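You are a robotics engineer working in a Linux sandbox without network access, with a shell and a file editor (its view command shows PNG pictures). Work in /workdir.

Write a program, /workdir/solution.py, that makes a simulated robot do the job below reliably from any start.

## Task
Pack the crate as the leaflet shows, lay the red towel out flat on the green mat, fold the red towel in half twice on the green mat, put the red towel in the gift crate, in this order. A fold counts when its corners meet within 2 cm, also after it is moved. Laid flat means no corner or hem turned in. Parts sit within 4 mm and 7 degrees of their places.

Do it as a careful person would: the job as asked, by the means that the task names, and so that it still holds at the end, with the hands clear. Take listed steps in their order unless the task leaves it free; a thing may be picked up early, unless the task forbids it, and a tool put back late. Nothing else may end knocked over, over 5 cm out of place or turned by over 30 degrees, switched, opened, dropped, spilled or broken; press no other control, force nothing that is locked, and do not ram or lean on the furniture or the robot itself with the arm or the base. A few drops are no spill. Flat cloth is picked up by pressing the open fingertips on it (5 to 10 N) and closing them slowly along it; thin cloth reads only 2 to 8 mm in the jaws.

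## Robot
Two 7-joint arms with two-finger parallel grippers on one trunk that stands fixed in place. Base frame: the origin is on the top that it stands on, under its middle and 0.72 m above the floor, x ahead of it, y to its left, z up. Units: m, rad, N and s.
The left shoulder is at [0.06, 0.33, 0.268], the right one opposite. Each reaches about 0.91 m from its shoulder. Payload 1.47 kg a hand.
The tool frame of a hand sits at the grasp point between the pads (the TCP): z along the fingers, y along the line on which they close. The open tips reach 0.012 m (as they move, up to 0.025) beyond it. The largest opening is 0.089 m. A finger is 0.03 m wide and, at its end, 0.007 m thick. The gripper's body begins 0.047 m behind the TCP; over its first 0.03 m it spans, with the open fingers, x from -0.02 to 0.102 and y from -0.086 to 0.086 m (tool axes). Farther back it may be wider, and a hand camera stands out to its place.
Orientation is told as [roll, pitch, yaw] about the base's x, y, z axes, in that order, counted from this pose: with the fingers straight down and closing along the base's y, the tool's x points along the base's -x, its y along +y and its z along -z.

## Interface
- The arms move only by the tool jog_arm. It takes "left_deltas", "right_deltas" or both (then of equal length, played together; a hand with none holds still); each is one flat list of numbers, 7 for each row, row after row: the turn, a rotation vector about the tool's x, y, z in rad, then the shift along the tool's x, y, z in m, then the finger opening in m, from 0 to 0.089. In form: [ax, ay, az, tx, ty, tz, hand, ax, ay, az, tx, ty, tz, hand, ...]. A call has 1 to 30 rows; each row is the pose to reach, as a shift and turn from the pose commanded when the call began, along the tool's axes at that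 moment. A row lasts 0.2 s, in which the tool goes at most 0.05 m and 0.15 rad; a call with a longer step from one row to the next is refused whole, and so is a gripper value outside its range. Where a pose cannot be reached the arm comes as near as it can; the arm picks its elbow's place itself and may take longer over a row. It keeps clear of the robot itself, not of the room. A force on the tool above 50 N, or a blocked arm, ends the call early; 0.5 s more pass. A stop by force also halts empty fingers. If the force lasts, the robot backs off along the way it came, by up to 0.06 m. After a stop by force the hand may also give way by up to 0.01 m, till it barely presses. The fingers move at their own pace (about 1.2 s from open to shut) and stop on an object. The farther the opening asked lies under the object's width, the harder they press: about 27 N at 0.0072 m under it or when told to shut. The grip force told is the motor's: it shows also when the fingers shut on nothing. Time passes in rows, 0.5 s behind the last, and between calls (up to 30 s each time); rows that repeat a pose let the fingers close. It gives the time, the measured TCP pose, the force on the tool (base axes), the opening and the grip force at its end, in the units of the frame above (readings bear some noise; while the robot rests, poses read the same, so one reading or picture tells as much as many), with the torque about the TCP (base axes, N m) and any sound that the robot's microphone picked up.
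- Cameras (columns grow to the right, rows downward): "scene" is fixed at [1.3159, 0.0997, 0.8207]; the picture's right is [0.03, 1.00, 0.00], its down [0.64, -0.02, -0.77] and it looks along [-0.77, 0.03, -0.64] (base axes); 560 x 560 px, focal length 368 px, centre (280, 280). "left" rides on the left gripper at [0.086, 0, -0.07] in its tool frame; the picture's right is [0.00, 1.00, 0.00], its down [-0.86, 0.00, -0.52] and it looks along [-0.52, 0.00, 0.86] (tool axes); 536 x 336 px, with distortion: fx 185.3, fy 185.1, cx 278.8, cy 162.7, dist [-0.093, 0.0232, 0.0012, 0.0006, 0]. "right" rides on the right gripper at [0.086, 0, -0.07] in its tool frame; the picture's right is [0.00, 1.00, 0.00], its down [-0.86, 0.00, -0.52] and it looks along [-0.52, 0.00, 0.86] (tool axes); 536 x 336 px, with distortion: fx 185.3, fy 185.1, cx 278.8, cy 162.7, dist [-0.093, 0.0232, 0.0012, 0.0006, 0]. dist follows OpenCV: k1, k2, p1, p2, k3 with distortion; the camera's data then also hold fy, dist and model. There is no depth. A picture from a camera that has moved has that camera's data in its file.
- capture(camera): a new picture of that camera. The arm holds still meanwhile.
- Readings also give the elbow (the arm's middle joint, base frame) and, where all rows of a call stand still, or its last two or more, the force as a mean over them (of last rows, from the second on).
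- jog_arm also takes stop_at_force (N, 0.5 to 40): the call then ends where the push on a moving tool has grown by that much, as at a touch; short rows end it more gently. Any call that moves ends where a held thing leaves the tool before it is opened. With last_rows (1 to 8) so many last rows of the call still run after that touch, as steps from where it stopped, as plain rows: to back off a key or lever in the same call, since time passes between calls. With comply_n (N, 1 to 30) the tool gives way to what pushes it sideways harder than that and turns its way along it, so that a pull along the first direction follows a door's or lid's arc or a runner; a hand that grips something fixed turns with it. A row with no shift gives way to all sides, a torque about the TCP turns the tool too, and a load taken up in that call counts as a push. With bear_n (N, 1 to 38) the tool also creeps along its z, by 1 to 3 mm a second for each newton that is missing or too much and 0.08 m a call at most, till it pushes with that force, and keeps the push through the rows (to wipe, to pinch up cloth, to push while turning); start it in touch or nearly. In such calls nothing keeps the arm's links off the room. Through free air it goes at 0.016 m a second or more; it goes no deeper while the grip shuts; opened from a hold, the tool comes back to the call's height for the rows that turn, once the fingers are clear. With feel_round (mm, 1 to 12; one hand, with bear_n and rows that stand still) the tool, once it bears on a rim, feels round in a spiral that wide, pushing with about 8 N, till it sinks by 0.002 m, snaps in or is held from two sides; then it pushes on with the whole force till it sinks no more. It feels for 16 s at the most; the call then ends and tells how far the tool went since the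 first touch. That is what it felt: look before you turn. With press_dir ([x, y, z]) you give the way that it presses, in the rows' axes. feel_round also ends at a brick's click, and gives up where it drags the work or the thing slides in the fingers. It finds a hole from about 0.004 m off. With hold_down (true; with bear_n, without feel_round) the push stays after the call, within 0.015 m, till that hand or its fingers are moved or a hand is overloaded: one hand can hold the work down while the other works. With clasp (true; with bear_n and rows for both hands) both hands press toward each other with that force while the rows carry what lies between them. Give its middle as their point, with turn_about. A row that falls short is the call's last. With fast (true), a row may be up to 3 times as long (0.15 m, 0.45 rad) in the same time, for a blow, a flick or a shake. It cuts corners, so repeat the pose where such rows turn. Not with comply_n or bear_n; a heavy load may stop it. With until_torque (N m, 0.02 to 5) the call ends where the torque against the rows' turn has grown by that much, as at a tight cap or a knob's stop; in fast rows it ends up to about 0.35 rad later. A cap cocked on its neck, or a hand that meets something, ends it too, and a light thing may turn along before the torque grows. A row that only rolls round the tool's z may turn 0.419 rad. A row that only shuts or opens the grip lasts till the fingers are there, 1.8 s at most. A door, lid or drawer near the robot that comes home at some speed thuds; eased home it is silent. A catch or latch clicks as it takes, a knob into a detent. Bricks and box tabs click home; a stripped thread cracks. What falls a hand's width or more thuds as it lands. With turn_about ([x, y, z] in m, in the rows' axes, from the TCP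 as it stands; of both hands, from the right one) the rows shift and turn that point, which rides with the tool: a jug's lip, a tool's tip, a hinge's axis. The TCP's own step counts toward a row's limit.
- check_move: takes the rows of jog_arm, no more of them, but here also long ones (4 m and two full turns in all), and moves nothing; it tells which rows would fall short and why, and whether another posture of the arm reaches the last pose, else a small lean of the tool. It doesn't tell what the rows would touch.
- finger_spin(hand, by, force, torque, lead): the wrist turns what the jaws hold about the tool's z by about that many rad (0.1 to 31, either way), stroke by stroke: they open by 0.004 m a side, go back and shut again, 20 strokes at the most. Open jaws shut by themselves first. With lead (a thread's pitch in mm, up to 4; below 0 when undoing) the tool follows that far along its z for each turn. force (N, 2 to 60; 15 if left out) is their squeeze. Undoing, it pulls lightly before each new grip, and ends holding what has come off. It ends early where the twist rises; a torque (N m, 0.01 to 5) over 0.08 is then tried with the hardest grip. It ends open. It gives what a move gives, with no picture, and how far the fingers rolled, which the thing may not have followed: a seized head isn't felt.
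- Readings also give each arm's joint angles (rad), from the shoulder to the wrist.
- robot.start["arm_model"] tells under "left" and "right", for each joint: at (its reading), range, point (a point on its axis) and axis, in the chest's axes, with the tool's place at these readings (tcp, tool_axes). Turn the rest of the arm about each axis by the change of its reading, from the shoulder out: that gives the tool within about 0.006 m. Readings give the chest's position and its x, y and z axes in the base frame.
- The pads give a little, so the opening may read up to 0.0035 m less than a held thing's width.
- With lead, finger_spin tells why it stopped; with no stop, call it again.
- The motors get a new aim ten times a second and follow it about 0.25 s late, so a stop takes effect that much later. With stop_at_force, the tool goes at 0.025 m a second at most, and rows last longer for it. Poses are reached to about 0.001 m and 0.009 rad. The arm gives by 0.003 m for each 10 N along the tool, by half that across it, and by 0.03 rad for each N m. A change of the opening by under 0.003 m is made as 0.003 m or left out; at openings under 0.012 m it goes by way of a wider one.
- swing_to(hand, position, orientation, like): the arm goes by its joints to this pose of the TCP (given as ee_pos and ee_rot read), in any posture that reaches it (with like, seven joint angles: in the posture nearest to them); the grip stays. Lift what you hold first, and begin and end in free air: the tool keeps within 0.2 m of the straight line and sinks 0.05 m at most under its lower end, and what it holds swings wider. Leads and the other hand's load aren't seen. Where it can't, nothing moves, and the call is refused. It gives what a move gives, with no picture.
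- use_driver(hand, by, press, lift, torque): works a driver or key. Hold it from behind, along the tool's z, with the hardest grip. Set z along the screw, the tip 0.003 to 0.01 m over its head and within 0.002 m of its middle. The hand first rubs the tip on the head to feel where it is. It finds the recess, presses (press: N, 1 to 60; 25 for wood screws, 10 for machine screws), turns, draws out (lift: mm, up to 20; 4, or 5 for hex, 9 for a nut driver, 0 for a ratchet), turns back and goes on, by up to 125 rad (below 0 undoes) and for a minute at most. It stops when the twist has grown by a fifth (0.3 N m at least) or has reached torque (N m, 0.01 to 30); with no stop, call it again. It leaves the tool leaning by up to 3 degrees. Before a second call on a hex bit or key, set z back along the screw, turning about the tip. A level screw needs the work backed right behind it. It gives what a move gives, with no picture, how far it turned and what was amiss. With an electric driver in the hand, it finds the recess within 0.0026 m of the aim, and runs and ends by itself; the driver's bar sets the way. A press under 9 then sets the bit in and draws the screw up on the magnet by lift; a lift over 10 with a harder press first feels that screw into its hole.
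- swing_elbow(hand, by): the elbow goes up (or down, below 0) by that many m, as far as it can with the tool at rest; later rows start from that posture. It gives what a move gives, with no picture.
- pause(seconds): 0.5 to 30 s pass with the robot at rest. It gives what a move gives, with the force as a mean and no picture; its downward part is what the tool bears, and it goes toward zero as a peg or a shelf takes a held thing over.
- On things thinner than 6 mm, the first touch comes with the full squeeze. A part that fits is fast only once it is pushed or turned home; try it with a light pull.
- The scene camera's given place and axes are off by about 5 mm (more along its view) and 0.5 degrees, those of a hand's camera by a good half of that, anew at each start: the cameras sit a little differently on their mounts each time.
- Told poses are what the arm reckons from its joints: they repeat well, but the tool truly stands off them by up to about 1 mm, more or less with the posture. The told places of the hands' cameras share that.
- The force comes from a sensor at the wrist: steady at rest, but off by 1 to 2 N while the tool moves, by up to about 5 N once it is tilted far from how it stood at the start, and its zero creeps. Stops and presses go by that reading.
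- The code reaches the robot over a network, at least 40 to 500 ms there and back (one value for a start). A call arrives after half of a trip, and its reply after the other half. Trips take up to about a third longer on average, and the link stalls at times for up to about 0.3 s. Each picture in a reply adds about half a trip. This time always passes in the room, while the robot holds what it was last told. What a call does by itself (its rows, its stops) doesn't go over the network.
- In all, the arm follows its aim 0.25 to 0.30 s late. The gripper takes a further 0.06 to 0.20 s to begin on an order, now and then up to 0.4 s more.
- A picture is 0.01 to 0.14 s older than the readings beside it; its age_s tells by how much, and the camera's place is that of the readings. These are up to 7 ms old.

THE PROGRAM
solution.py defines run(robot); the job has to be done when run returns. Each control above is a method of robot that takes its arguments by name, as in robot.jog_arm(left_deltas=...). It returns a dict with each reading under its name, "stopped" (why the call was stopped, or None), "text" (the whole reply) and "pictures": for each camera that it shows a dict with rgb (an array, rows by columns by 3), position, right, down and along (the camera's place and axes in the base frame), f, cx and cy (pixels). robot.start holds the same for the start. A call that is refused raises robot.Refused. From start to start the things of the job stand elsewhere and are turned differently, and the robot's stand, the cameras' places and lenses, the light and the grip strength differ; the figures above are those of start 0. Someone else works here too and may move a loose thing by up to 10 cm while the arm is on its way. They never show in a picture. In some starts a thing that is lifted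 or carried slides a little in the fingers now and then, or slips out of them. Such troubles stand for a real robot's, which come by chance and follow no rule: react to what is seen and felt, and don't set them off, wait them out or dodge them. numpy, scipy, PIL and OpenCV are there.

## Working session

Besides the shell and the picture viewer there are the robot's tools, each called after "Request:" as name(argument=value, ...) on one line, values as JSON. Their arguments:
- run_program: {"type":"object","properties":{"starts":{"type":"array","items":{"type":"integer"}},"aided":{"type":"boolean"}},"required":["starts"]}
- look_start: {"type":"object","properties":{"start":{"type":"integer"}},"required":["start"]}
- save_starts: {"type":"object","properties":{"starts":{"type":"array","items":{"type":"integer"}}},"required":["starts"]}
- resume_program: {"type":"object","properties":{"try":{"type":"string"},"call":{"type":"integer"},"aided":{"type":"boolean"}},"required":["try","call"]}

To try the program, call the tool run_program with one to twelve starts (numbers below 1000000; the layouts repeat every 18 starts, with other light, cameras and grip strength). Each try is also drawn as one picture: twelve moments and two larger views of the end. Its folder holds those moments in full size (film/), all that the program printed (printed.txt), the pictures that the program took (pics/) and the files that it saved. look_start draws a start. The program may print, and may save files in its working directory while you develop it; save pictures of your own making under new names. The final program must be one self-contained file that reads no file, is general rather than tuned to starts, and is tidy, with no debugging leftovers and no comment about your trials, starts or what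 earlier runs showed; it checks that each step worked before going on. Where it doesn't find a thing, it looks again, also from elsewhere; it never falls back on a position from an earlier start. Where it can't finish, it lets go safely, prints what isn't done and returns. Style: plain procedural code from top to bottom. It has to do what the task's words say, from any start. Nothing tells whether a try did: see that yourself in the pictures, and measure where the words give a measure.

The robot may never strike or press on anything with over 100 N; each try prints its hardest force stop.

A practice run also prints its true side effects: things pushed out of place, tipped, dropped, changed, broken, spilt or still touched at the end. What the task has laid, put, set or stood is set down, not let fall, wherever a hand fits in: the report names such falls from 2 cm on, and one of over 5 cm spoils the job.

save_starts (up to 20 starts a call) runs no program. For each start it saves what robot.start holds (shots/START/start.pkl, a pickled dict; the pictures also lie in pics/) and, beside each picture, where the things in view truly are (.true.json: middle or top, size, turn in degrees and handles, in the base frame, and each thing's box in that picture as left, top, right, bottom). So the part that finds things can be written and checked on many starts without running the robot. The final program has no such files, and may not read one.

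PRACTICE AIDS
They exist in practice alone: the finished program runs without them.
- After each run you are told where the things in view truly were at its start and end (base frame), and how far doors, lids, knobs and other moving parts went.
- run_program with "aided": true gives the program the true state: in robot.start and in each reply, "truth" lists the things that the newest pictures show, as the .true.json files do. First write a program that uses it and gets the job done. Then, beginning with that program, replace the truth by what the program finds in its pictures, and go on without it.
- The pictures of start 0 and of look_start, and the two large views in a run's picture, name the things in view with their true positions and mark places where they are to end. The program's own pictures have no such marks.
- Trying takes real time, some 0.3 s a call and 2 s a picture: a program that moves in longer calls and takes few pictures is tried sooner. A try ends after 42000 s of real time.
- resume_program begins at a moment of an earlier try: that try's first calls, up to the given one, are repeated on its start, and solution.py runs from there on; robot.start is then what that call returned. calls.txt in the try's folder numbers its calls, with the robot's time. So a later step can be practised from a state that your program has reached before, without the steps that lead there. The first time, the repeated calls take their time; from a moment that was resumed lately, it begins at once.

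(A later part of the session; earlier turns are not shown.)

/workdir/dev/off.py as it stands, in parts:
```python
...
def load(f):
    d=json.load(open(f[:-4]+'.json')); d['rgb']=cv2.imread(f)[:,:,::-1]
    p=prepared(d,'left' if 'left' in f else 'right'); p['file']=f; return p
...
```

```bash
cd /workdir && cat src/d_pack.py; cat runs/025_start1/solution.py
```

```text
# ---------------------------------------------------------------- looking round

LOOK_HEIGHT, CARRY_HEIGHT = 0.34, 0.19


def look_round(bearings):
    pictures = []
    for hand, angles in bearings.items():
        for bearing in np.radians(angles):
            place = at_height(shoulder(hand) + 0.4 * along(bearing), LOOK_HEIGHT)
            travel(hand, place, tool_axes(bearing + np.pi, 0.6 * along(bearing)), LOOK_HEIGHT, OPEN)
            pictures.append(look(hand))
    return pictures


def park(hand):
    bearing = np.radians(75 if hand == "left" else -15)
    travel(hand, at_height(shoulder(hand) + 0.33 * along(bearing), SAFE_HEIGHT),
           tool_axes(bearing + np.pi), SAFE_HEIGHT)


def stand_by(hand):
    """Waits beside the mat, past the leaflet, from where the hand can go down on a straight way."""
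    bearing = heading(at_height(state["mat"], 0) - shoulder(hand)) + (0.4 if hand == "left" else -0.4)
    place = at_height(shoulder(hand) + 0.5 * along(bearing), SAFE_HEIGHT)
    travel(hand, place, tool_axes(bearing + np.pi), min(aim(hand)[0][2] + 0.1, SAFE_HEIGHT))


def views_round(hand, place, z, height):
    """Pictures of a place from its four sides, as far as the arm reaches them."""
    yaws = sorted(place[2] + np.pi / 2 * np.arange(4),
                  key=lambda yaw: (yaw - heading(at_height(place, 0) - shoulder(hand))) % (2 * np.pi))
    pictures = []
    for yaw, eye_z, aside in zip(yaws, z + np.array([0.0, 0.03, -0.02, 0.01]), (0.05, -0.05, 0.05, -0.05)):
        view = viewpoint(at_height(place, eye_z) + aside * along(yaw + np.pi / 2), yaw, 0.35)
        if wrist_turn(hand, view[0], yaw) < 2.7 and can_reach(hand, *view):
            travel(hand, *view, height, OPEN)
            pictures.append(look(hand))
    return pictures


def survey(start):
    """Looks over the table with both hands, finds the mat, and gives the pictures."""
    pictures = [prepared(start["pictures"][hand], hand) for hand in HANDS]
    pictures += look_round({"right": [20]})
    park("right")
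    pictures += look_round({"left": [-30, 15, 60, 105]})
    mat = spot_mat(pictures)
    if mat is None:
        raise Trouble("the green mat was not found")
    mat[2] += np.pi * (along(mat[2] - np.pi / 2)[:2] @ mat[:2] < 0)
    state["mat"] = mat
    return balance_colours(pictures)


def measure_crate(hand, guess):
    """Finds which way round the crate stands and, on its edges, how the hand's camera sits."""
    pictures = views_round(hand, guess, 0.25, 0.15)
    outline = crate_outline()
    guesses = [shifted(guess, 0, y, yaw) for yaw in (0, np.pi) for y in (-0.012, 0, 0.012)]
    place = best_fit(pictures[:1], outline, "wood", guesses, (9, 5, 3, 2))[0]
    place = fit(pictures, outline, "wood", place, (9, 7))[0]
    place = fit(pictures, outline, "wood", place, (8, 6, 4), calibrate=True)[0]
    place = best_fit(pictures, outline, "wood", [place, shifted(place, 0, 0, np.pi)], (2, 1.5))[0]
    place, share = fit(pictures, outline, "wood", place, (3, 2, 1.5), calibrate=True)
    note("crate", place, share, state["mount"][hand] * 1e3, len(pictures))
    if share < 0.6:
        raise Trouble("the crate was not found")
    state["crate"] = place


# ---------------------------------------------------------------- boards

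GRIP_DEPTH = 0.002      # of the grasp point under a board's top edge
PLAY = 0.00075          # of a board in its slot, to each side


def grip_offset(name):
    """How far from a board's middle it is taken, so that its near end stays in the camera's view."""
    return max(0.0, BOARDS[name][1] / 2 - 0.092)


def refine_board(pictures, name, guess):
    guesses = [shifted(guess, x, 0) for x in (0, -0.01, 0.01)]
    place, share = best_fit(pictures, board_outline(name, RACK_TOP), BOARDS[name][0], guesses, (7, 4, 2.5, 1.5))
    note(name, place, share)
    return place


def measure_boards(hand, guess):
    """Looks at the rack from close by. Each place's yaw points to the short dividers' notches."""
    pictures = views_round(hand, guess, 0.26, CARRY_HEIGHT)
    area = (guess, 0.25)
    long = refine_board(pictures, "long divider", spot_boards(pictures, "long divider", area)[0])
    shorts = [refine_board(pictures, "first short divider", place)
              for place in spot_boards(pictures, "first short divider", area, [long[2]], 2)]
    for place in shorts:
        notch = [np.array([[at_height(shifted(place, x, 0), z) for z in (0.012, 0.018, 0.024)]])
                 for x in (0.034, -0.034)]
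        ahead, behind = (sum(sample(contrast(picture, "yellow"), project(picture, points)).sum()
                             for picture in pictures) for points in notch)
        note("notch", ahead, behind)
        place[2] += np.pi * (ahead > behind)
    middle = np.r_[np.mean(shorts, 0)[:2], shorts[0][2]]
    greeting = refine_board(pictures, "greeting board", shifted(middle, 0.11, 0, np.pi / 2))
    state["places"].update(zip(BOARDS, (long, *shorts, greeting)))


def place_in_crate(name):
    return shifted(state["crate"], *PLACES[name])


def follow_crate(hand):
    """Measures the crate from where the hand is; if it has been moved, finds it again from above."""
    picture = look(hand)
    place, share = fit([picture], crate_outline(), "wood", state["crate"], (7, 5, 3, 2, 1.5))
    note("crate", place * 1e3, round(share, 2))
    if share > 0.5:
        state["crate"] = place
        return picture
    raise Trouble("the crate was lost")


def board_yaws(hand, name):
    """The yaws for taking a board and for putting it in that turn the wrist least."""
    source, goal = state["places"][name], place_in_crate(name)
    pairs = [(source[2] + a, goal[2] + b) for a in (0, np.pi) for b in (0, np.pi) if a == b or "short" not in name]
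    return min(pairs, key=lambda pair: max(wrist_turn(hand, at_height(place, 0), yaw)
                                           for place, yaw in zip((source, goal), pair)))


def take_board(hand, name, yaw):
    colour, _, height = BOARDS[name]
    top, place = RACK_TOP + height, state["places"][name]
    travel(hand, at_height(place, top + 0.045) - grip_offset(name) * along(yaw), tool_axes(yaw),
           CARRY_HEIGHT, 0.025)
    place, share = fit([look(hand)], board_outline(name, RACK_TOP), colour, place, (4, 2.5, 1.5))
    note(name, place, share)
    yaw += wrap(place[2] - yaw, np.pi)
    move(hand, at_height(place, top + 0.03) - grip_offset(name) * along(yaw), tool_axes(yaw))
    if descend(hand, top - GRIP_DEPTH, 4.0):
        raise Trouble(f"the fingers met something at the {name}")
    set_fingers(hand, 0.0)


def held_frame(picture):
    """The frame of a held board's top, from the place of its middle along the tool's x."""
    axes = picture["told"][1] @ CAMERA_AXES.T
    place = picture["told"][0] - axes @ CAMERA_AT

    def frame(hold):
        return place + axes @ [hold[0], 0, -GRIP_DEPTH], axes @ DOWN_POSE
    return frame


def grip_pose(place, hold, z):
    """The hand's pose that brings the middle of a held board over a place (x, y, yaw)."""
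    return at_height(place, z) + hold * along(place[2]), tool_axes(place[2])


def entering(gaps, softness):
    """The chance of each end to enter its slot, for a board that is off by (along, across, skew)."""
    ends = np.array([-1, 1])
    lengthwise, across = gaps[..., :1] * ends, np.abs(gaps[..., 1:2] + gaps[..., 2:] * ends)
    return expit((PLAY - lengthwise) / softness) * expit((PLAY - across) / softness)


def slide_in(hand, name, place, hold):
    """Lowers a held board to the crate's floor. Each end that catches tells where its slot is not."""
    _, length, height = BOARDS[name]
    foot = height - GRIP_DEPTH
    slots = state["chance"].normal(size=(500, 3)) * [0.0007, 0.0007, 0.0004 if name in DIVIDERS else 0.0001]
    suits, belief = entering(slots[:, None] - slots, 0.0003).prod(-1), np.ones(len(slots))
    z = aim(hand)[0][2] - 0.006
    for _ in range(25):
        x, y, skew = slots[np.argmax(suits @ belief)]
        play({hand: [(at_height(aim(hand)[0], z + 0.003), aim(hand)[1]),
                     grip_pose(shifted(place, x, y, 2 * skew / length), hold, z + 0.003)]})
        unloaded = wrench(hand)
        descend(hand, FLOOR + foot - 0.004, 1.8, step=0.0015)
        tcp, axes = pose(hand)
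        z = tcp[2]
        off = (tcp + axes @ [hold, 0, foot] - at_height(place, 0)) @ turn(place[2] * UP)
        off[2] = wrap(yaw_and_lean(axes)[0] - place[2]) * length / 2
        if z - foot < FLOOR + 0.012:
            note("IN", name, round(z - foot, 4), off * 1e3)
            return True
        move(hand, aim(hand)[0] - 0.002 * UP, step=0.001)
        push, torque = (wrench(hand) - unloaded) @ axes
        if push[2] < -1.0:
            contact = hold - (foot * push[0] - torque[1]) / push[2]
            caught = contact * np.array([-1, 1]) > -0.27 * length
            belief *= (1 - 0.95 * caught * entering(off - slots, 0.00015)).prod(-1)
            note("foot", round(z - foot, 4), off * 1e3, round(push[2], 1), round(contact, 3))
    return False


def put_board(hand, name, yaw):
    colour, _, height = BOARDS[name]
    hold, z = -grip_offset(name), FLOOR + 0.05 + 0.012 + height - GRIP_DEPTH

    def goal():
        place = place_in_crate(name)
        return np.r_[place[:2], yaw + wrap(place[2] - yaw, np.pi)]

    travel(hand, *grip_pose(goal(), hold, z), CARRY_HEIGHT)
    picture = follow_crate(hand)
    (seen,), share = fit([picture], board_outline(name, -height), colour, [hold], (6, 3, 1.5), held_frame(picture))
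    note("hold", round(seen * 1e3, 2), round(share, 2), [(t["centre"], t["tilt"], t["foot_top_z"]) for t in thing(name.replace("first ", "").replace("second ", ""))], pose(hand)[0])
    hold = seen if name in DIVIDERS else hold
    if not slide_in(hand, name, goal(), hold):
        raise Trouble(f"the {name} did not go in")
    set_fingers(hand, 0.012)
    rise(hand, z)


# ---------------------------------------------------------------- tins

TIN_GRIP_DEPTH = 0.004


def leaning(yaw, lean):
    """Fingers down, tipped toward the camera's side, so that the hand's body stays high."""
    return tool_axes(yaw, -lean * along(yaw))


def tin_grip(hand, name):
    """A yaw and lean that reach a tin and keep the open fingers off its neighbours."""
    place = at_height(state["places"][name], TINS[name][1] - TIN_GRIP_DEPTH)
    others = [at_height(other, place[2]) for key, other in state["places"].items() if key != name]
    out = place - shoulder(hand)

    def cost(grip):
        tips = [place + side * 0.05 * along(grip[0] + np.pi / 2) for side in (-1, 1)]
        room = min([0.075] + [norm(tip - other) for tip in tips for other in others])
        return grip[1] + 0.1 * wrist_turn(hand, place, grip[0]) - 40 * room

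    grips = [(heading(out) + np.pi + aside, lean) for aside in np.radians(np.arange(-90, 91, 15))
             for lean in (0.0, 0.2, 0.4, 0.6) if norm(out[:2]) < 0.7 + 0.27 * lean * np.cos(aside)]
    for yaw, lean in sorted(grips, key=cost)[:12]:
        if can_reach(hand, place, leaning(yaw, lean)):
            return yaw, lean
    raise Trouble(f"the {name} is out of reach")


def take_tin(hand, name):
    colour, height = TINS[name]
    yaw, lean = tin_grip(hand, name)
    axes, place = leaning(yaw, lean), state["places"][name]
    travel(hand, at_height(place, height) - 0.07 * axes[:, 2], axes, CARRY_HEIGHT, OPEN)
    picture = look(hand)
    place, share = fit([picture], tin_outline(name, 0.0), colour, place[:2], (14, 8, 4, 2), round_frame)
    note(name, place, share, yaw, lean, thing(name))
    grip = at_height(place, height - TIN_GRIP_DEPTH)
    move(hand, grip - 0.04 * axes[:, 2], width=0.075)
    if move(hand, grip, step=0.005, stop_at_force=4.0):
        raise Trouble(f"the fingers met something at the {name}")
    set_fingers(hand, TIN_WIDTH - 0.008)
    del state["places"][name]
    return lean


def round_frame(place):
    return at_height(place, 0), np.eye(3)


def put_tin(hand, name, lean):
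    colour, height = TINS[name]
    seated = FLOOR + height - TIN_GRIP_DEPTH
    goal = at_height(place_in_crate(name), seated)
    yaws = sorted(state["crate"][2] + np.pi / 2 * np.arange(4), key=lambda yaw: wrist_turn(hand, goal, yaw))
    yaw = next(yaw for yaw in yaws if can_reach(hand, goal, leaning(yaw, lean)))
    axes = leaning(yaw, lean)
    travel(hand, goal + 0.07 * UP, axes, CARRY_HEIGHT)
    picture = follow_crate(hand)
    tcp = held_frame(picture)(np.zeros(3))[0]
    place, share = fit([picture], tin_outline(name, tcp[2] - GRIP_DEPTH + TIN_GRIP_DEPTH - height), colour, tcp[:2], (6, 3, 2), round_frame)
    note(name, "held", (place - tcp[:2]) * 1e3, share, yaw, thing(name))
    goal = at_height(place_in_crate(name), seated)
    move(hand, goal + 0.06 * UP)
    descend(hand, seated - 0.004, 3.0, step=0.003)
    set_fingers(hand, TIN_WIDTH + 0.006)
    rise(hand, seated + 0.06)
import sys; sys.path.insert(0,'/workdir')
from dev.h import *
def run(robot):
    r=init(robot); h='left'
    P=[prepared(robot.start['pictures'][k],k) for k in HANDS]+look_round({'right':[20]}); park('right')
    P+=look_round({'left':[-30,15,60,105]})
    state['mat']=spot_mat(P); P=balance_colours(P)
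    for n in TINS: state['places'][n]=spot_tin(P,n,((0.5,0.0),0.45))
    measure_crate(h,spot_crate(P))
    name='long divider'; g=spot_boards(P,name)[0]; sh=spot_boards(P,'first short divider',(g,0.2),[g[2]],2)
    measure_boards(h,np.r_[(g[:2]+np.mean(sh,0)[:2])/2,g[2]])
    for name in PLACES:
        if name in BOARDS:
            a,b=board_yaws(h,name); take_board(h,name,a); del state['places'][name]; put_board(h,name,b)
        else: put_tin(h,name,take_tin(h,name))
    views_round(h,state['crate'],0.27,0.2)
    pickle.dump({k:state[k] for k in('crate','mount','gains','mat','places')},open('state.pkl','wb'))
    park(h)
```

```bash
cd /workdir && cat src/e_towel.py
```

```text
# ---------------------------------------------------------------- seeing the towel

TOWEL = np.array([0.395, 0.275])
PITCH = 0.028           # of the flowers in a row; the rows run along the long hems
MAP_CELL = 0.002


def way(u, v):
    """A level vector: u along the mat toward the robot's left, v across it away from the robot."""
    return u * along(state["mat"][2]) + v * along(state["mat"][2] - np.pi / 2)


def on_mat(u, v, z=0.0):
    return at_height(state["mat"], MAT_TOP + z) + way(u, v)


def disc(radius):
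    return cv2.getStructuringElement(cv2.MORPH_ELLIPSE, (2 * radius + 1,) * 2)


def largest_part(mask):
    parts, count = ndimage.label(mask)
    return parts == 1 + np.argmax(np.bincount(parts.ravel(), minlength=2)[1:])


def cloth_on(picture, points):
    """Which points of a grid with 2 mm between them the towel covers, its white flowers included."""
    hue, saturation, value = np.moveaxis(picture["hsv"], -1, 0)
    red = coloured(picture, "red") & picture["free"]
    pale = (saturation < 0.45) & (value > 0.55) & ~coloured(picture, "green") & picture["free"]
    red, pale = np.moveaxis(sample(np.dstack([red, pale]), project(picture, points)) > 0.5, -1, 0)
    red = cv2.morphologyEx(red.astype(np.uint8), cv2.MORPH_OPEN, disc(1))
    parts, count = ndimage.label(cv2.morphologyEx(pale.astype(np.uint8), cv2.MORPH_OPEN, disc(2)))
    flowers = (np.bincount(parts.ravel()) < 200)[parts]
    cloth = cv2.morphologyEx(red | flowers, cv2.MORPH_CLOSE, disc(5))
    return ndimage.binary_fill_holes(largest_part(cloth & cv2.dilate(red, disc(7))))


def towel_map(aside=0.0):
    """A grid on the table, the towel's part of it and the picture, taken by the left hand from above."""
    centre = on_mat(0, 0.02)
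    eye = at_height(centre, 0.36) + way(aside, 0)
    make_room("left", eye)
    travel("left", *viewpoint(eye, heading(way(0, -1)), 0.2), 0.2, OPEN)
    cells, picture = grid(centre, 0.4, MAP_CELL) + (MAT_TOP + 0.002) * UP, look("left")
    cloth = cloth_on(picture, cells)
    if cloth.sum() * MAP_CELL ** 2 < 0.005:
        raise Trouble("the towel is not in sight")
    note("map", corners())
    return cells, cloth, picture


def right_angles(cells, cloth):
    """The points where the outline is like a flat corner, each with the way into the cloth and its misfit."""
    offsets = grid((0, 0), 0.032, MAP_CELL)
    apart = np.linalg.norm(offsets, axis=-1)
    ways, misfits = [along(angle) for angle in np.radians(np.arange(0, 360, 6))], []
    for inward in ways:
        wedge = expit((offsets @ inward - np.abs(offsets @ np.cross(UP, inward))) / 0.0007)
        weights = (apart < 0.033) / (apart + 0.012)
        wrong = cv2.filter2D(cloth.astype(np.float32), -1, weights * (1 - 2 * wedge)) + (weights * wedge).sum()
        misfits.append(wrong / (weights * wedge).sum())
    least, which = np.min(misfits, 0), np.argmin(misfits, 0)
    tips = (least < 0.35) & (least == ndimage.minimum_filter(least, 21))
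    return [(tip, ways[number], misfit) for tip, number, misfit in zip(cells[tips], which[tips], least[tips])]


def flowers_on(cells, cloth, picture):
    rgb = sample(picture["rgb"], project(picture, cells))
    pale = rgb[..., 1] / (rgb[..., 0] + 10)
    low, high = np.percentile(pale[cloth], [25, 97])
    pale = np.clip((pale - low) / (high - low), 0, 1) * cloth
    blobs = ndimage.gaussian_filter(pale, 2.0) - ndimage.gaussian_filter(pale, 4.0)
    tops = (blobs == ndimage.maximum_filter(blobs, footprint=disc(5))) & (blobs > 0.12)
    weights = np.maximum(blobs, 0)[..., None] ** 2
    sums = cv2.filter2D(np.dstack([cells * weights, weights]), -1, disc(3) * 1.0)[tops]
    return sums[:, :3] / sums[:, 3:]


def row_share(flowers, start, end, across):
    """The share of a line beside which a row of flowers lies open to view, as along an uncovered long hem."""
    spots = (flowers - start) @ np.c_[unit(end - start), across]
    spots = spots[(spots[:, 1] > -0.02) & (spots[:, 1] < 0.055)]
    gaps = spots[None] - spots[:, None]
    linked = (np.abs(np.linalg.norm(gaps, axis=-1) - PITCH) < 0.0025) & (gaps[..., 0] > 0.86 * PITCH)
    beyond = np.arange(0.02, norm(end - start) - 0.02, 0.005)[:, None] - spots[linked.any(1), 0]
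    return ((beyond > 0) & (beyond < PITCH)).any(1).mean()


def height_at(place, pictures):
    """The height at which both pictures show the same pattern, for what the first shows at a place."""
    eye = camera(pictures[0])[0]
    heights = np.arange(0, 0.08, 0.003)
    patch = (grid(place, 0.018, MAP_CELL) + place[2] * UP).reshape(-1, 3)
    patches = eye + (1 - heights / eye[2])[:, None, None] * (patch - eye)
    reds = [sample(cv2.GaussianBlur(coloured(picture, "red") * 1.0, (0, 0), 1.0), project(picture, patches))
            for picture in pictures]
    return heights[np.argmin(((reds[0] - reds[1]) ** 2).sum(1))]


def frame_of(cells, cloth, direction=None):
    """The middle of the least rectangle round the towel, its axes (the first near u or direction) and its sides."""
    near = state["mat"][2] if direction is None else heading(direction)
    middle, sides, angle = cv2.minAreaRect(cells[cloth][:, :2].astype(np.float32))
    yaw = near + wrap(np.radians(angle) - near, np.pi / 2)
    axes = np.array([along(yaw), along(yaw - np.pi / 2)])
    spread = cells[cloth] @ axes.T
    low, high = np.percentile(spread, [1.5, 98.5], axis=0)
    return at_height((low + high) / 2 @ axes, MAT_TOP), axes, (high - low) / 0.97


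# ---------------------------------------------------------------- taking hold of it

PRESS = 6.5
RIDGE = 0.013           # how far the fingers close while they press
TIP_DEPTH = 0.018       # of a pinch across a corner, from its tip
NO_LEAN = np.zeros(3)


def tip_length(width):
    """How far the fingertips reach beyond the grasp point at an opening."""
    return np.interp(width, [0.015, 0.03, 0.045, 0.06, 0.075, OPEN], [0.025, 0.0247, 0.0235, 0.0212, 0.0172, 0.012])


def reaching(hand, place, facing, lean=NO_LEAN, level=False):
    """Fingers down with the camera on the side of facing, tipped by lean and as the reach asks.

    With level, the reach does not lift one fingertip above the other.
    """
    out = facing if level else unit(at_height(place - shoulder(hand), 0))
    for more in sorted(np.arange(-1.3, 1.31, 0.05), key=lambda more: abs(more - 0.01)):
        axes = tool_axes(heading(-facing), lean + more * out)
        body = min((place + axes @ [x, y, -0.047])[2] for x, y in ((0, 0.086), (0, -0.086), (0.102, 0)))
        if 0.205 < wrist_reach(hand, place, axes) < (0.71 if level else 0.66) and body > 0.015:
            return axes
    raise Trouble(f"the {hand} hand cannot reach the towel")


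def can_pinch(hand, place):
    """Whether a place is in reach, and clear of the crate, the leaflet and the table's edge."""
    u, v = (place - on_mat(0, 0)) @ np.c_[way(1, 0), way(0, 1)]
    return 0.17 < norm((place - shoulder(hand))[:2]) < 0.72 and -0.25 < u < 0.205 and -0.19 < v < 0.185


def clear_away(hand):
    back_off(hand)
    if hand == "right" and aim(hand)[0][2] < SAFE_HEIGHT - 0.01:
        stand_by(hand)
    else:
        park(hand)


def make_room(hand, place):
    """Sends the other hand away if it is idle and near a place that this one is to go to."""
    other = HANDS[hand == "left"]
    if not holds_cloth(other) and norm((aim(other)[0] - place)[:2]) < 0.27:
        clear_away(other)


def approach(hand, place, axes, width):
    """Goes to a pose low over the mat; from far off, by way of the place past the leaflet."""
    make_room(hand, place)
    if hand == "right" and norm((aim(hand)[0] - on_mat(0, 0))[:2]) > 0.45:
        stand_by(hand)
    travel(hand, place, axes, 0.12, width)


def shut_on_cloth(hand):
    """Fingers that meet a thick fold stop too soon; a second bite holds it firmly."""
    set_fingers(hand, 0.0)
    if grip_force(hand) < 18:
        set_fingers(hand, opening(hand) + 0.005)
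        set_fingers(hand, 0.0)


def touch_mat(hand, tips):
    """Lowers fingertips that reach that far beyond the grasp point till they touch the cloth."""
    return descend(hand, tips + 0.015, 3.0) or descend(hand, tips - 0.008, 3.0, step=0.0015)


def gather(hand, middle, facing, span, lean=NO_LEAN, above=0.045, toward=NO_LEAN):
    """Presses the open fingertips on the cloth to both sides of middle, and closes them along it."""
    if not can_pinch(hand, middle):
        raise Trouble(f"the {hand} hand cannot reach the towel")
    axes = reaching(hand, at_height(middle, 0.03), facing, lean, level=True)

    def row(width, z):
        return at_height(middle, z) + (span - width) / 2 * toward - tip_length(width) * axes[:, 2], axes, width

    approach(hand, *row(span, above))
    touch_mat(hand, tip_length(span))
    widths = [span, span, *np.linspace(span, RIDGE, int(span / 0.006)), RIDGE]
    for _ in range(2):
        z = (aim(hand)[0] + tip_length(opening(hand)) * axes[:, 2])[2]
        play({hand: [row(width, z) for width in widths]}, bear_n=PRESS, press_dir=list(-axes[2]))
        widths = [width for width in widths if width < opening(hand) - 0.004]
        if "left the tool" not in (state["now"]["stopped"] or "") or not widths:
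            break
    rise(hand, aim(hand)[0][2] + 0.0065)     # the table's drag would hold the fingers back
    shut_on_cloth(hand)
    rise(hand, aim(hand)[0][2] + 0.01)
    note("gathered", hand, mm(middle), opening(hand), grip_force(hand))


def holds_cloth(hand):
    return state["asked"][hand] == 0 and opening(hand) > 0.0004


def pinch(hand, middle, facing, span, **options):
    for wider in (0.0, 0.012):
        gather(hand, middle, facing, min(span + wider, OPEN), **options)
        if opening(hand) > 0.0014:
            return
    raise Trouble(f"the {hand} hand did not get hold of the towel")


def carry(goals, step=0.03):
    """Moves hands that hold the towel together, in straight lines, to their (place, axes)."""
    count = max(len(line(aim(hand), goal, step)) for hand, goal in goals.items())
    stopped = play({hand: line(aim(hand), goal, count=count) for hand, goal in goals.items()})
    if stopped or not all(map(holds_cloth, goals)):
        raise Trouble("the towel could not be carried on")
    for hand in goals:
        raise_elbow(hand)


def facing_of(hand):
    return -along(yaw_and_lean(aim(hand)[1])[0])


def overhang(axes):
    """How far the lean of a hand takes the cloth in its fingertips off the place under the grasp point."""
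    return 0.02 * (axes[:, 2] + UP)


def held_at(hand):
    return aim(hand)[0] + overhang(aim(hand)[1])


def hold_out(right, direction, length, step=0.03, facings=None):
    """Carries the towel till the right hand holds it at right and the left one that far from there.

    The hands turn with the line between them, unless they are told which way to face.
    """
    twist = turn((heading(direction) - heading(held_at("left") - held_at("right"))) * UP)
    facings, goals = facings or [twist @ facing_of(hand) for hand in HANDS], {}
    for hand, place, facing in zip(HANDS, (right + length * unit(direction), right), facings):
        axes = reaching(hand, place, facing)
        goals[hand] = place - overhang(axes), axes
    carry(goals, step)


def tighten(step=0.01):
    """Draws the hands apart till the towel pulls at them; gives the length of cloth between them."""
    direction = unit(held_at("left") - held_at("right"))
    slack = (force("right") - force("left")) @ direction / 2
    while norm(held_at("left") - held_at("right")) < norm(TOWEL):
        move("left", aim("left")[0] + step * direction)
        if not all(map(holds_cloth, HANDS)):
            break
        if (force("right") - force("left")) @ direction / 2 > slack + 0.9:
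            note("taut", round(norm(held_at("left") - held_at("right")), 3), corners())
            return norm(held_at("left") - held_at("right"))
    raise Trouble("the towel does not hang from both hands")


def let_go(hands=HANDS, width=0.04):
    play({hand: [(*aim(hand), width)] for hand in hands})
    play({hand: line(aim(hand), (aim(hand)[0] - 0.07 * aim(hand)[1][:, 2], aim(hand)[1]), count=3)
          for hand in hands})


def back_off(hand):
    """Takes a hand that leans toward its own base outward, to where it can stand upright."""
    place, axes = aim(hand)
    out = at_height(place - shoulder(hand), 0)
    if norm(out) < 0.26:
        move(hand, at_height(shoulder(hand) + 0.26 * unit(out), max(place[2], 0.12)))


def put_down():
    """Lays whatever the hands still hold of the towel on the mat, and takes the right arm out of the way."""
    lifted = [hand for hand in HANDS if holds_cloth(hand) and aim(hand)[0][2] > 0.09]
    if len(lifted) == 2:
        middle = (aim("left")[0] + aim("right")[0]) / 2
        for place in (on_mat(-0.03, 0.04, max(middle[2], 0.4)), on_mat(-0.05, -0.02, 0.06)):
            shift = place - (aim("left")[0] + aim("right")[0]) / 2
            play({hand: line(aim(hand), (aim(hand)[0] + shift, aim(hand)[1])) for hand in HANDS})
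    for hand in HANDS[::-1]:
        if lifted != [hand] and state["asked"][hand] < 0.03:
            let_go([hand])
    if lifted != ["right"]:
        clear_away("right")
    if lifted != ["left"]:
        back_off("left")
    if len(lifted) == 1:
        drag_out(lifted[0])
    if lifted == ["right"]:
        clear_away("right")


def drag_out(hand):
    """Trails the towel down along the mat with one hand, so that its lowest corner comes to lie free."""
    start, end = ((-0.14, 0.04), (0.15, 0.07)) if hand == "left" else ((-0.05, 0.1), (-0.1, -0.15))
    facing = way(0, 1) if hand == "left" else way(1, 0)
    park(HANDS[hand == "left"])
    rise(hand, 0.48)
    for place in (on_mat(*start, 0.48), on_mat(*start, 0.33), on_mat(*end, 0.05)):
        travel(hand, place, reaching(hand, place, facing), 0.0)
    let_go([hand], 0.06)


# ---------------------------------------------------------------- laying it flat

ROUNDS = 3
HANGING_END = 0.44   # the height at which the right hand takes the end of the hanging towel


def pointing(hand):
    """The way that a hand points when it holds the towel in the air."""
    return heading(state["hanging"] - shoulder(hand)) - (1.0 if hand == "left" else 0.0)


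def level_hand(hand, lean=1.4):
    return tool_axes(pointing(hand) + np.pi, lean * along(pointing(hand)))


def hanging_tips(picture, top):
    """The towel's points that seem to hang farthest from top, taken to lie in the upright plane under it."""
    eye = camera(picture)[0]
    across = np.cross(UP, unit(at_height(top - eye, 0)))
    plane = (top + np.arange(-0.2, 0.2, MAP_CELL)[:, None] * across
             - np.arange(0, 0.65, MAP_CELL)[:, None, None] * UP)
    cloth = cloth_on(picture, plane)
    if cloth.sum() < 200 or plane[cloth][:, 2].max() < eye[2] - 0.05:
        return []
    apart = np.linalg.norm(plane - top, axis=-1) * cloth
    tips = (apart == ndimage.maximum_filter(apart, 11)) & (apart > apart.max() - 0.05)
    return list(plane[tips][np.argsort(-apart[tips])])


def matched_point(pictures, seen):
    """Moves a point along the last picture's line of sight to where all show the same pattern round it."""
    eye = camera(pictures[-1])[0]
    offsets = grid((0, 0), 0.04, MAP_CELL).reshape(-1, 3)
    patch = seen + offsets[:, :1] * np.cross(UP, unit(seen - eye)) + offsets[:, 1:2] * UP
    scales = np.arange(0.45, 1.55, 0.01)
    patches = eye + scales[:, None, None] * (patch - eye)
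    reds = [sample(cv2.GaussianBlur(coloured(picture, "red") * 1.0, (0, 0), 2.5), project(picture, patches))
            for picture in pictures]
    weights = np.exp(-(offsets ** 2).sum(1) / (2 * 0.016 ** 2))
    unlike = sum((red - reds[-1]) ** 2 @ weights for red in reds[:-1])
    return eye + scales[np.argmin(unlike)] * (seen - eye)


def lowest_corner():
    """Lowers the hanging towel till its end is in front of the right hand, and finds that corner."""
    ahead, aside = along(pointing("right")), along(pointing("right") + np.pi / 2)
    view = at_height(state["hanging"], HANGING_END) - 0.17 * ahead
    travel("right", view, level_hand("right"), 0.0, OPEN)
    for _ in range(4):
        tips = hanging_tips(look("right"), pose("left")[0])
        down = min(tips[0][2] - HANGING_END if tips else 0.12, aim("left")[0][2] - HANGING_END - 0.2)
        if down < 0.025:
            break
        carry({"left": (aim("left")[0] - down * UP, aim("left")[1])}, step=0.015)
    top, pictures = pose("left")[0], []
    for side in (-0.05, 0.05, 0.0):
        move("right", view + side * aside)
        pictures.append(look("right"))
    tips = hanging_tips(pictures[-1], top)
    if not tips:
        raise Trouble("the towel does not hang from the hand")
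    return max((matched_point(pictures, tip) for tip in tips), key=lambda tip: norm(tip - top))


def take_lowest():
    """Takes the lowest corner of the towel that the left hand holds up; gives the length between."""
    for _ in range(3):
        state["now"] = state["robot"].pause(seconds=2.0)
        tip = lowest_corner()
        length = norm(pose("left")[0] - tip)
        note("lowest", mm(tip), length, corners())
        if length < 0.28:
            raise Trouble("the towel hangs in a bunch")
        grip = tip + 0.012 * UP
        lean = np.interp(grip[2], [0.33, 0.41, 0.5], [1.1, 1.4, 1.6])     # keeps the wrist above the leaflet
        before = grip - 0.09 * along(pointing("right"))
        move("right", before, level_hand("right", lean))
        move("right", grip, step=0.02)
        shut_on_cloth("right")
        if holds_cloth("right"):
            return length
        move("right", before, width=OPEN)
    raise Trouble("the hanging corner was missed")


def pinch_corner(hand, tip, inward):
    """Takes a corner by its two hems. The left camera looks away from its base, the right one at the cloth."""
    facing = inward * np.sign(inward @ (tip - shoulder(hand))) if hand == "left" else inward
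    pinch(hand, tip + TIP_DEPTH * inward, facing, 0.075, above=0.07)


def times_tried(place):
    return sum(norm((place - tried)[:2]) < 0.015 for tried in state["tried"])


def take_free_corner(cells, cloth, picture):
    """The left hand takes the point of the outline that is most like a corner lying alone on the mat."""
    pictures, middle = [picture, towel_map(0.12)[2]], cells[cloth].mean(0)

    def doubt(corner):
        tip, inward, misfit = corner
        return (height_at(tip + 0.012 * inward, pictures) + 0.07 * misfit - 0.1 * norm(tip - middle)
                + 0.01 * times_tried(tip))

    free = [corner for corner in right_angles(cells, cloth) if can_pinch("left", corner[0] + TIP_DEPTH * corner[1])]
    if not free:
        nearest = min(cells[cv2.erode(cloth.astype(np.uint8), disc(5)) > 0], key=lambda cell: norm(cell - on_mat(0, 0.05)))
        free = [(nearest, unit(middle - on_mat(0, 0.05)), 1.0)]
    tip, inward, _ = min(free, key=doubt)
    state["tried"].append(tip)
    pinch_corner("left", tip, inward)


def lay_down(right, direction, length, drop, last=0.0):
    """Trails the towel, which hangs down by drop, toward the robot, till right is only last away."""
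    back = np.cross(direction, UP)
    for far, z, step in ((drop, drop + 0.1, 0.03), (drop, drop, 0.02), (last + 0.05, last + 0.065, 0.02),
                         (last, 0.038, 0.012)):
        hold_out(at_height(right + far * back, z), direction, length, step)
    note("laid", corners())


def lay_by_diagonal(view):
    """Hangs the towel up by a corner, takes the lowest one too, and lays it down doubled between them.

    The right hand keeps its corner.
    """
    slant = way(0.64, 0.77)
    take_free_corner(*view)
    travel("left", at_height(state["hanging"], 0.87), level_hand("left", 1.55), 0.5)
    length = take_lowest()
    hold_out(on_mat(-0.28, -0.07, 0.38), slant, max(length - 0.07, 0.25), facings=(-slant, slant))
    lay_down(on_mat(-0.125, -0.22), slant, tighten() - 0.022, 0.22)
    let_go(["left"], 0.05)
    back_off("left")


def arms_clear(right, left):
    """Whether the right hand gets to its place without coming under the left arm."""
    arm = at_height(left - shoulder("left"), 0)
    out = at_height(right - shoulder("left"), 0)
    return norm(out - np.clip(out @ arm / (arm @ arm), 0, 1) * arm) > 0.15 and np.cross(out, arm)[2] > 0


def open_hem(cells, cloth, picture):
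    """The ends, right and left, of the best long hem that no other layer covers, and the way across it."""
    flowers, corners_seen = flowers_on(cells, cloth, picture), right_angles(cells, cloth)
    ends = {hand: [end for end in corners_seen if can_pinch(hand, end[0] + TIP_DEPTH * end[1])
                   and times_tried(end[0]) < 2] for hand in HANDS}
    if holds_cloth("right"):
        held = at_height(aim("right")[0], cells[0, 0, 2])
        ends["right"] = [end for end in ends["right"] if norm(end[0] - held) > 0.1] + [(held, way(0.3, 0.95), None)]
    best, least = None, 0.5
    for right, left in product(ends["right"], ends["left"]):
        length, hem = norm(left[0] - right[0]), unit(left[0] - right[0])
        if 0.29 < length < 0.41 and min(right[1] @ hem, -left[1] @ hem) > 0.3 and arms_clear(right[0], left[0]):
            across = np.cross(UP, hem) * np.sign(np.cross(hem, right[1] + left[1])[2])
            share = row_share(flowers, right[0], left[0], across)
            far = ((right[0] + left[0]) / 2 - on_mat(0, 0)) @ way(-0.5, 0.87)
            doubt = 0.7 * (1 - share) + left[2] + (right[2] or 0.13) + 1.5 * max(0, 0.375 - length) - 0.8 * far
            note("pair", mm(right[0]), mm(left[0]), round(share, 2), round(doubt, 2)) if share > 0.5 else 0
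            if share > 0.65 and doubt < least:
                best, least = (right, left, across), doubt
    return best


def lay_by_hem(right, left, across):
    """Hangs the towel up by a long hem and lays it down, which leaves the other long hem flat and free.

    Taken by such a flat hem, it is laid in its place on the mat; else askew, where both hands reach.
    """
    length, hem = norm(left[0] - right[0]), unit(left[0] - right[0])
    flat = length > TOWEL[0] - 0.016 and max(left[2], right[2] or 1.0) < 0.15 and abs(left[1] @ right[1]) < 0.4
    note("hem", mm(right[0]), mm(left[0]), flat)
    state["tried"] += [left[0]]
    if holds_cloth("right") and right[2]:
        let_go(["right"])
    for hand, (tip, inward, misfit), side in (("left", left, -1), ("right", right, 1)):
        if flat:
            pinch(hand, tip + 0.017 * side * hem + 0.014 * across, side * hem, 0.04)
        elif misfit:
            pinch_corner(hand, tip, inward)
    carry({hand: (at_height(aim(hand)[0], 0.2), aim(hand)[1]) for hand in HANDS})
    state["tried"] = []
    if flat:
        hold_out(on_mat(-0.19, -0.02, 0.36), way(0.93, 0.37), length - 0.048)
        length = tighten(0.005) - 0.001
        lay_down(on_mat(-0.008 - length / 2, -0.075), way(1, 0.03), length, 0.258)
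    else:
        hold_out(on_mat(-0.2, -0.06, 0.43), way(0.75, 0.66), length - 0.05)
        lay_down(on_mat(-0.1, -0.215), way(0.93, 0.37), tighten() - 0.01, 0.255, 0.09)
    let_go(width=0.05)
    back_off("left")
    stand_by("right")


def smooth_corner(hand, corner, inward, facing):
    """Strokes a corner's tip outward with the shut fingers and pats it down."""
    axes = reaching(hand, at_height(corner, 0.03), facing)
    lowest = 0.007 * abs(axes[2, 1]) + 0.015 * abs(axes[2, 0])

    def above(depth, gap):
        return at_height(corner + depth * inward, MAT_TOP + lowest + gap) - tip_length(0) * axes[:, 2]

    approach(hand, above(0.13, 0.06), axes, 0.0)
    move(hand, above(0.11, 0.005), step=0.015)
    move(hand, above(0.008, 0.004), step=0.01)
    descend(hand, above(0, -0.008)[2], 3.0, step=0.001)
    move(hand, aim(hand)[0] - 0.06 * axes[:, 2])
    note("smoothed", hand, mm(corner), corners())


def smooth_near_corners(cells, cloth):
    middle, axes, _ = frame_of(cells, cloth)
    far = np.percentile(cells[cloth] @ axes[1], 98.5) + 0.004
    for hand, side in (("left", 1), ("right", -1)):
        corner = middle + side * (TOWEL[0] / 2 - 0.008) * axes[0] + (far - TOWEL[1] - middle @ axes[1]) * axes[1]
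        inward = unit(axes[1] - 0.3 * side * axes[0])
        while norm((corner - shoulder(hand))[:2]) < 0.09:
            corner = corner + 0.002 * inward
        smooth_corner(hand, corner, inward, axes[1])
        back_off(hand)
    stand_by("right")


def corner_gaps(cells, cloth):
    """How much is missing from each corner of the towel's outline: near left, near right, far left, far right."""
    middle, axes, sides = frame_of(cells, cloth)
    gaps = []
    for signs in np.array([[1, -1], [-1, -1], [1, 1], [-1, 1]]):
        out = signs * ((cells[cloth] - middle) @ axes.T) - sides / 2
        out = out[(out > -0.06).all(1)]
        gaps.append((out.max(0).sum() - out.sum(1).max()) / 2 ** 0.5 if len(out) else 1.0)
    return np.array(gaps)


def spread_out(cells, cloth, short):
    """Whether the towel lies on the mat as a rectangle that lacks no more than short of its length and width."""
    middle, _, sides = frame_of(cells, cloth)
    full = cloth.sum() * MAP_CELL ** 2 / sides.prod()
    if full > 0.9: note("spread", mm(middle), sides, round(full, 3), corner_gaps(cells, cloth))
    extent = np.abs((cells[cloth] - on_mat(0, 0)) @ np.c_[way(1, 0), way(0, 1)]).max(0)
    return (sides > TOWEL - short).all() and full > 0.95 and (extent < np.array(MAT_SIZE) / 2 + 0.015).all()


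def lay_out():
    """Goes on spreading the towel till it lies flat; gives its map."""
    smoothed, troubled = 0, False
    for _ in range(ROUNDS):
        try:
            if troubled:
                put_down()
            troubled, held = False, holds_cloth("right")
            view = cells, cloth, _ = towel_map(0.03 if held else 0.0)
            if not held and spread_out(cells, cloth, np.array([0.02, 0.04])):
                if spread_out(cells, cloth, 0.018) and corner_gaps(cells, cloth).max() < 0.011:
                    return cells, cloth
                if smoothed < 2:
                    smoothed += 1
                    smooth_near_corners(cells, cloth)
                    continue
            smoothed, hem = 0, open_hem(*view)
            if hem:
                lay_by_hem(*hem)
            elif held:
                put_down()
            else:
                lay_by_diagonal(view)
        except Trouble as trouble:
            print("Once more:", trouble)
            note("TROUBLE", trouble, corners())
            troubled = True
    raise Trouble("the towel could not be laid flat")
```

```bash
cd /workdir && cat src/f_fold.py; cat two.sh; cat dev/queue.txt; ls runs | tail -5; cat dev/ed.py; df -h /workdir | tail -1
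```

```text
# ---------------------------------------------------------------- folding it and putting it away

STRIP = 0.008           # of the lower layer, which the first fold leaves bare


def drape(direction, end, forth, path):
    """Lifts the line that the hands hold, so that the two halves hang together, and trails them down.

    The hands turn till their line has that direction, and go forth to the end. Each step of the path
    gives the way that is left, the height, how each hand leans forth, and the speed.
    """
    held = {hand: aim(hand) for hand in HANDS}
    half = at_height(held["left"][0] - held["right"][0], 0) / 2
    twist = turn(wrap(heading(direction) - heading(half)) * UP)
    for number, (far, z, leans, step) in enumerate(path):
        carry({hand: (end - far * forth + z * UP + side * twist @ half,
                      turn(lean * np.cross(forth, UP)) @ twist @ held[hand][1])
               for hand, side, lean in zip(HANDS, (1, -1), leans)}, step)
        if number == 1:
            state["now"] = state["robot"].pause(seconds=1.5)
        note("drape", far, z, corners())
        if number in (1, 3): shot()
    let_go(width=0.028)
    stand_by("right")


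def measure_fold(size, direction, aside):
    """The map and frame of the folded towel; too large an outline tells that its corners have not met."""
    view = cells, cloth, _ = towel_map(aside)
    frame = middle, _, sides = frame_of(cells, cloth, direction)
    note("folded", mm(middle), sides - size, round(cloth.sum() * MAP_CELL ** 2 / sides.prod(), 3), spread())
    if np.abs(sides - size).max() > 0.02:
        raise Trouble("the corners of the fold do not meet")
    return view, frame


def hem_near(cells, cloth, place, out):
    """Where the towel ends on the line through a place."""
    beyond, aside = np.moveaxis((cells - place) @ np.c_[out, np.cross(UP, out)], -1, 0)
    band = (np.abs(aside) < 0.025) & (np.abs(beyond) < 0.016)
    return place + (cloth[band].mean() - 0.5) * 0.032 * out


def end_pattern(view, middle, axes, sides):
    """Where the flowers on top lie from the middle of the towel's far edge."""
    spots = (flowers_on(*view) - hem_near(*view[:2], middle + sides[0] / 2 * axes[0], axes[0])) @ axes.T
    return spots[(np.abs(spots - (-0.05, 0)) < (0.04, 0.06)).all(1)]


def draw_back(place, out, far):
    """Presses the open fingertips on the top layer and slides it that far against the way out."""
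    approach("left", at_height(place, 0.06), reaching("left", at_height(place, 0.03), out), 0.08)
    touch_mat("left", tip_length(0.08))
    start = aim("left")
    end = (start[0] - far * out, start[1])
    play({"left": [start] * 2 + line(start, end, 0.003) + [end] * 2}, bear_n=4.0)
    rise("left", 0.07)
    note("drawn", corners())


def fold_once(view):
    """Folds the long hems onto each other on the far side, with a narrow strip of the lower one bare."""
    middle, axes, sides = frame_of(*view[:2], way(0, 1))
    flat = end_pattern(view, middle, axes, sides)
    for hand, inward in zip(HANDS, (axes[1], -axes[1])):
        pinch(hand, middle - (sides[1] / 2 - 0.018) * inward, inward, 0.05)
    drape(way(1, 0.06), on_mat(-0.018, -0.035), way(0.06, -1), (
        (0.12, 0.14, (-0.3, -0.45), 0.03), (0.17, 0.19, (-0.5, -0.65), 0.03), (0.175, 0.16, (-0.5, -0.65), 0.03),
        (0.11, 0.115, (-0.3, -0.5), 0.015), (0.035, 0.04, (0.2, -0.2), 0.02), (0.0, 0.036, (0.4, -0.1), 0.006)))
    for _ in range(4):
        view, (middle, axes, sides) = measure_fold(TOWEL[::-1] / (2, 1), way(0, 1), 0.0)
        back, aside = (flat[:, None] - end_pattern(view, middle, axes, sides)).reshape(-1, 2).T
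        strips = back[(np.abs(aside) < 0.008) & (np.abs(back - STRIP) < PITCH / 2)]
        note("strip", np.round(np.sort(strips) * 1e3, 1))
        if len(strips) < 3:
            break
        lacking = STRIP - np.median(strips)
        if -0.004 < lacking < 0.0015:
            return middle, axes, sides
        draw_back(middle + 0.01 * axes[0], axes[0], 1.3 * lacking + np.copysign(0.002, lacking))
    raise Trouble("the long hems do not lie on each other")


def pinch_edge(hand, place, out, facing, span, depth, lean):
    """Pinches an edge with fingers that lean in over it, so that only their corners touch, at that depth."""
    gather(hand, place - (depth + 0.015 * np.cos(lean)) * out, facing, span, lean=-lean * out)


def pinch_open_edge(middle, axes, sides):
    """Fingers only pick up the layer that they touch, so they come down on the bare strip of the lower one."""
    out, lean = axes[0], 0.55
    hem = middle + sides[0] / 2 * out
    travel("left", at_height(hem, 0.1), tool_axes(heading(-out), -0.2 * out), 0.1, 0.06)
    cells = grid(hem, 0.05, MAP_CELL) + (MAT_TOP + 0.001) * UP
    seen = hem_near(cells, cloth_on(look("left"), cells), hem, out)
    note("hem", mm(hem), mm(seen))
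    pinch_edge("left", seen, out, out, 0.045, 0.003, lean)
    rise("left", 0.07)
    note("tent", corners())
    picture = look("left")
    under = np.median(sample(contrast(picture, "green"), project(picture, grid(seen - 0.02 * out, 0.004, MAP_CELL))))
    note("under", under)
    if not holds_cloth("left"):
        raise Trouble("the lower layer was not caught")


def fold_again(middle, axes, sides):
    """Folds the short hems onto each other, to the right."""
    pinch_open_edge(middle, axes, sides)
    pinch_edge("right", middle - sides[0] / 2 * axes[0], -axes[0], axes[0], 0.05, 0.005, 0.35)
    forth = way(0.95, -0.3)
    drape(way(0.3, 0.95), on_mat(0.01, 0.01), forth, (
        (0.13, 0.17, (0, 0), 0.03), (0.225, 0.25, (0, 0), 0.03), (0.23, 0.22, (0, 0), 0.03), (0.165, 0.17, (0, 0), 0.015),
        (0.035, 0.042, (-0.15, -0.15), 0.02), (0.0, 0.038, (-0.2, -0.2), 0.006)))
    return measure_fold(TOWEL / 2, forth, -0.1)[1]


def stow(middle, axes, sides):
    """Draws the folded towel by its last fold over the crate's wall, into the large compartment.

    Only the finger on the closed side moves in the pinch, which leaves the corners on the open side as they lie.
    """
    out, across = axes
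    fold = middle + sides[0] / 2 * out
    travel("left", *viewpoint(at_height(fold, 0.17), heading(-out), 0.2), 0.1, OPEN)
    cells = grid(fold, 0.05, MAP_CELL) + (MAT_TOP + 0.008) * UP
    fold = hem_near(cells, cloth_on(look("left"), cells), fold, out)
    pinch("left", fold - 0.015 * across - 0.002 * out, -out, 0.052, toward=across)
    note("held", corners(), spread())
    forth = -along(state["crate"][2])
    for far, aside, z, lean, step in ((0.39, 0.01, 0.06, -0.1, 0.015), (0.26, 0.02, 0.095, -0.3, 0.015),
                                      (0.15, 0.01, 0.095, -0.3, 0.012), (0.08, 0.005, 0.06, -0.1, 0.01),
                                      (0.03, 0.0, 0.042, 0.1, 0.008), (0.0, 0.0, 0.038, 0.1, 0.005)):
        place = shifted(state["crate"], 0.024 + far - HALF_WIDTH, (HALF_DEPTH + SIDE_GROOVES_Y) / 2 + aside)
        carry({"left": (at_height(place, z), tool_axes(heading(forth), -lean * forth))}, step)
        note(far, corners(), spread())
    let_go(["left"], 0.035)
    note("stowed", corners(), spread())
    travel("left", *viewpoint(at_height(place, 0.2) - 0.12 * forth, heading(way(0, -1)), 0.4), 0.1, OPEN); look("left")
#!/bin/bash
# two.sh n RUN... : notes and last n pictures of each run
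n=$1; shift; date; i=0
for r in "$@"; do grep '^#' runs/${r}_start*/log.txt | cut -c1-170; python pics.py $r $n $n >/dev/null; cp viz/a.png viz/p$i.png; i=$((i+1)); done
python -c "
import cv2,numpy as np
a=np.vstack([cv2.imread(f'viz/p{k}.png') for k in range($i)]); s=min(1,1600/a.shape[1])
cv2.imwrite('viz/a.png',cv2.resize(a,None,fx=s,fy=s,interpolation=cv2.INTER_AREA))"
107_start13
108_start13
109_start13
110_start13
111_start13
"tiny editor for src/: replace whole functions or strings"
import re
class F:
    def __init__(s,p): s.p='/workdir/src/'+p; s.s=open(s.p).read()
    def sub(s,name,new):
        m=re.search(r'^def %s\(.*?(?=^def |^# -----|^[A-Z_]+(, [A-Z_]+)* = |\Z)'%name,s.s,re.S|re.M); assert m,name
        s.s=s.s[:m.start()]+(new.strip('\n')+'\n\n\n' if new else '')+s.s[m.end():]; return s
    def rep(s,a,b):
        assert s.s.count(a)==1,(s.s.count(a),a); s.s=s.s.replace(a,b); return s
    def __enter__(s): return s
    def __exit__(s,t,*a):
        if t is None: open(s.p,'w').write(s.s.rstrip('\n')+'\n')
/dev/vda        252G  1.9G   80G   3% /
```

```bash
cd /workdir && ls shots shots/0 shots/0/pics; python - <<'E'
import json
d=json.load(open('shots/0/pics/000_scene.true.json'))
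for t in (d if isinstance(d,list) else d['things']): print({k:v for k,v in t.items() if k not in('box',)})
E
ls runs | head -40; ls viz | head -50
```

```text
shots:
0
1
10
12
13
14
15
16
17
2
3
4
5
6
7
8
9

shots/0:
pics
start.pkl

shots/0/pics:
000_left.json
000_left.png
000_left.true.json
000_right.json
000_right.png
000_right.true.json
000_scene.json
000_scene.png
000_scene.true.json
{'name': 'long divider', 'centre': [0.544, 0.057, 0.031], 'size': [0.234, 0.004, 0.05], 'yaw': -135.0, 'tilt': 0, 'foot_top_z': [0.006, 0.056]}
{'name': 'short divider', 'centre': [0.47, 0.067, 0.031], 'size': [0.088, 0.004, 0.05], 'yaw': -135.0, 'tilt': 0, 'foot_top_z': [0.006, 0.056]}
{'name': 'short divider', 'centre': [0.428, 0.11, 0.031], 'size': [0.088, 0.004, 0.05], 'yaw': -135.0, 'tilt': 0, 'foot_top_z': [0.006, 0.056]}
{'name': 'greeting board', 'centre': [0.527, 0.166, 0.049], 'size': [0.056, 0.004, 0.085], 'yaw': 135.0, 'tilt': 0, 'foot_top_z': [0.006, 0.091]}
{'name': 'tea tin', 'centre': [0.68, 0.007, 0.035], 'size': [0.053, 0.053, 0.07], 'yaw': -120.0, 'tilt': 0, 'foot_top_z': [0.0, 0.07]}
{'name': 'candle tin', 'centre': [0.754, 0.131, 0.031], 'size': [0.053, 0.053, 0.062], 'yaw': 161.0, 'tilt': 0, 'foot_top_z': [0.0, 0.062]}
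{'name': 'cocoa tin', 'centre': [0.668, 0.228, 0.033], 'size': [0.053, 0.053, 0.066], 'yaw': 122.0, 'tilt': 0, 'foot_top_z': [0.0, 0.066]}
{'name': 'red towel', 'centre': [0.336, 0.376, 0.029], 'corners': [[0.262, 0.455, 0.024], [0.393, 0.276, 0.004], [0.435, 0.316, 0.017], [0.306, 0.47, 0.028]], 'top_z': 0.073, 'own_corners': [[0.353, 0.35, 0.004], [0.265, 0.429, 0.004], [0.355, 0.317, 0.061], [0.426, 0.28, 0.004]], 'lies_open': 0.21}
{'name': 'green mat', 'top': [0.29, 0.368, 0.003], 'size': [0.456, 0.346], 'yaw': 135.0}
{'name': 'gift crate', 'top': [0.064, 0.686, 0.005], 'size': [0.232, 0.185], 'yaw': 135.0}
{'name': 'gift crate leaflet', 'centre': [0.383, -0.143, 0.133], 'size': [0.42, 0.193, 0.265], 'yaw': 133.0, 'tilt': 0, 'foot_top_z': [0.0, 0.265]}
002_start7
003_start0
004_start0
005_start0
006_start0
007_start4
008_start0
009_start0
010_start0
011_start0
012_start0
013_start0
013_start1
013_start2
013_start3
014_start0
015_start0
016_start1
016_start14
016_start29
016_start3
016_start7
016_start9
017_start14
017_start3
017_start7
018_start0
019_start0
020_start0
021_start0
022_start0
023_start0
024_start0
025_start1
025_start2
025_start3
025_start4
025_start5
025_start6
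026_start0
a.png
b.png
m0.png
m1.png
p0.png
p1.png
```

```bash
cd /workdir && python - <<'E'
import cv2,numpy as np,glob
ims=[]
for s in (0,1,2,3,4,5,6,7,8,9,10,12,13,14,15,16,17):
    ims.append(cv2.imread(f'shots/{s}/pics/000_right.png'))
ims.append(ims[0]*0)
a=np.vstack([np.hstack(ims[k:k+3]) for k in range(0,18,3)])
cv2.imwrite('viz/a.png',a); print(a.shape)
E
ls runs/025_start1 runs/024_start0; cat runs/025_start1/printed.txt | head -30
```

```text
(2016, 1608, 3)
runs/024_start0:
calls.txt
film.png
log.txt
printed.txt
solution.py

runs/025_start1:
calls.txt
film.png
log.txt
printed.txt
solution.py
Traceback (most recent call last):
  File "solution.py", line 14, in run
    a,b=board_yaws(h,name); take_board(h,name,a); del state['places'][name]; put_board(h,name,b)
                                                                             ~~~~~~~~~^^^^^^^^^^
  File "src", line 759, in put_board
dev.h.Trouble: the second short divider did not go in
```

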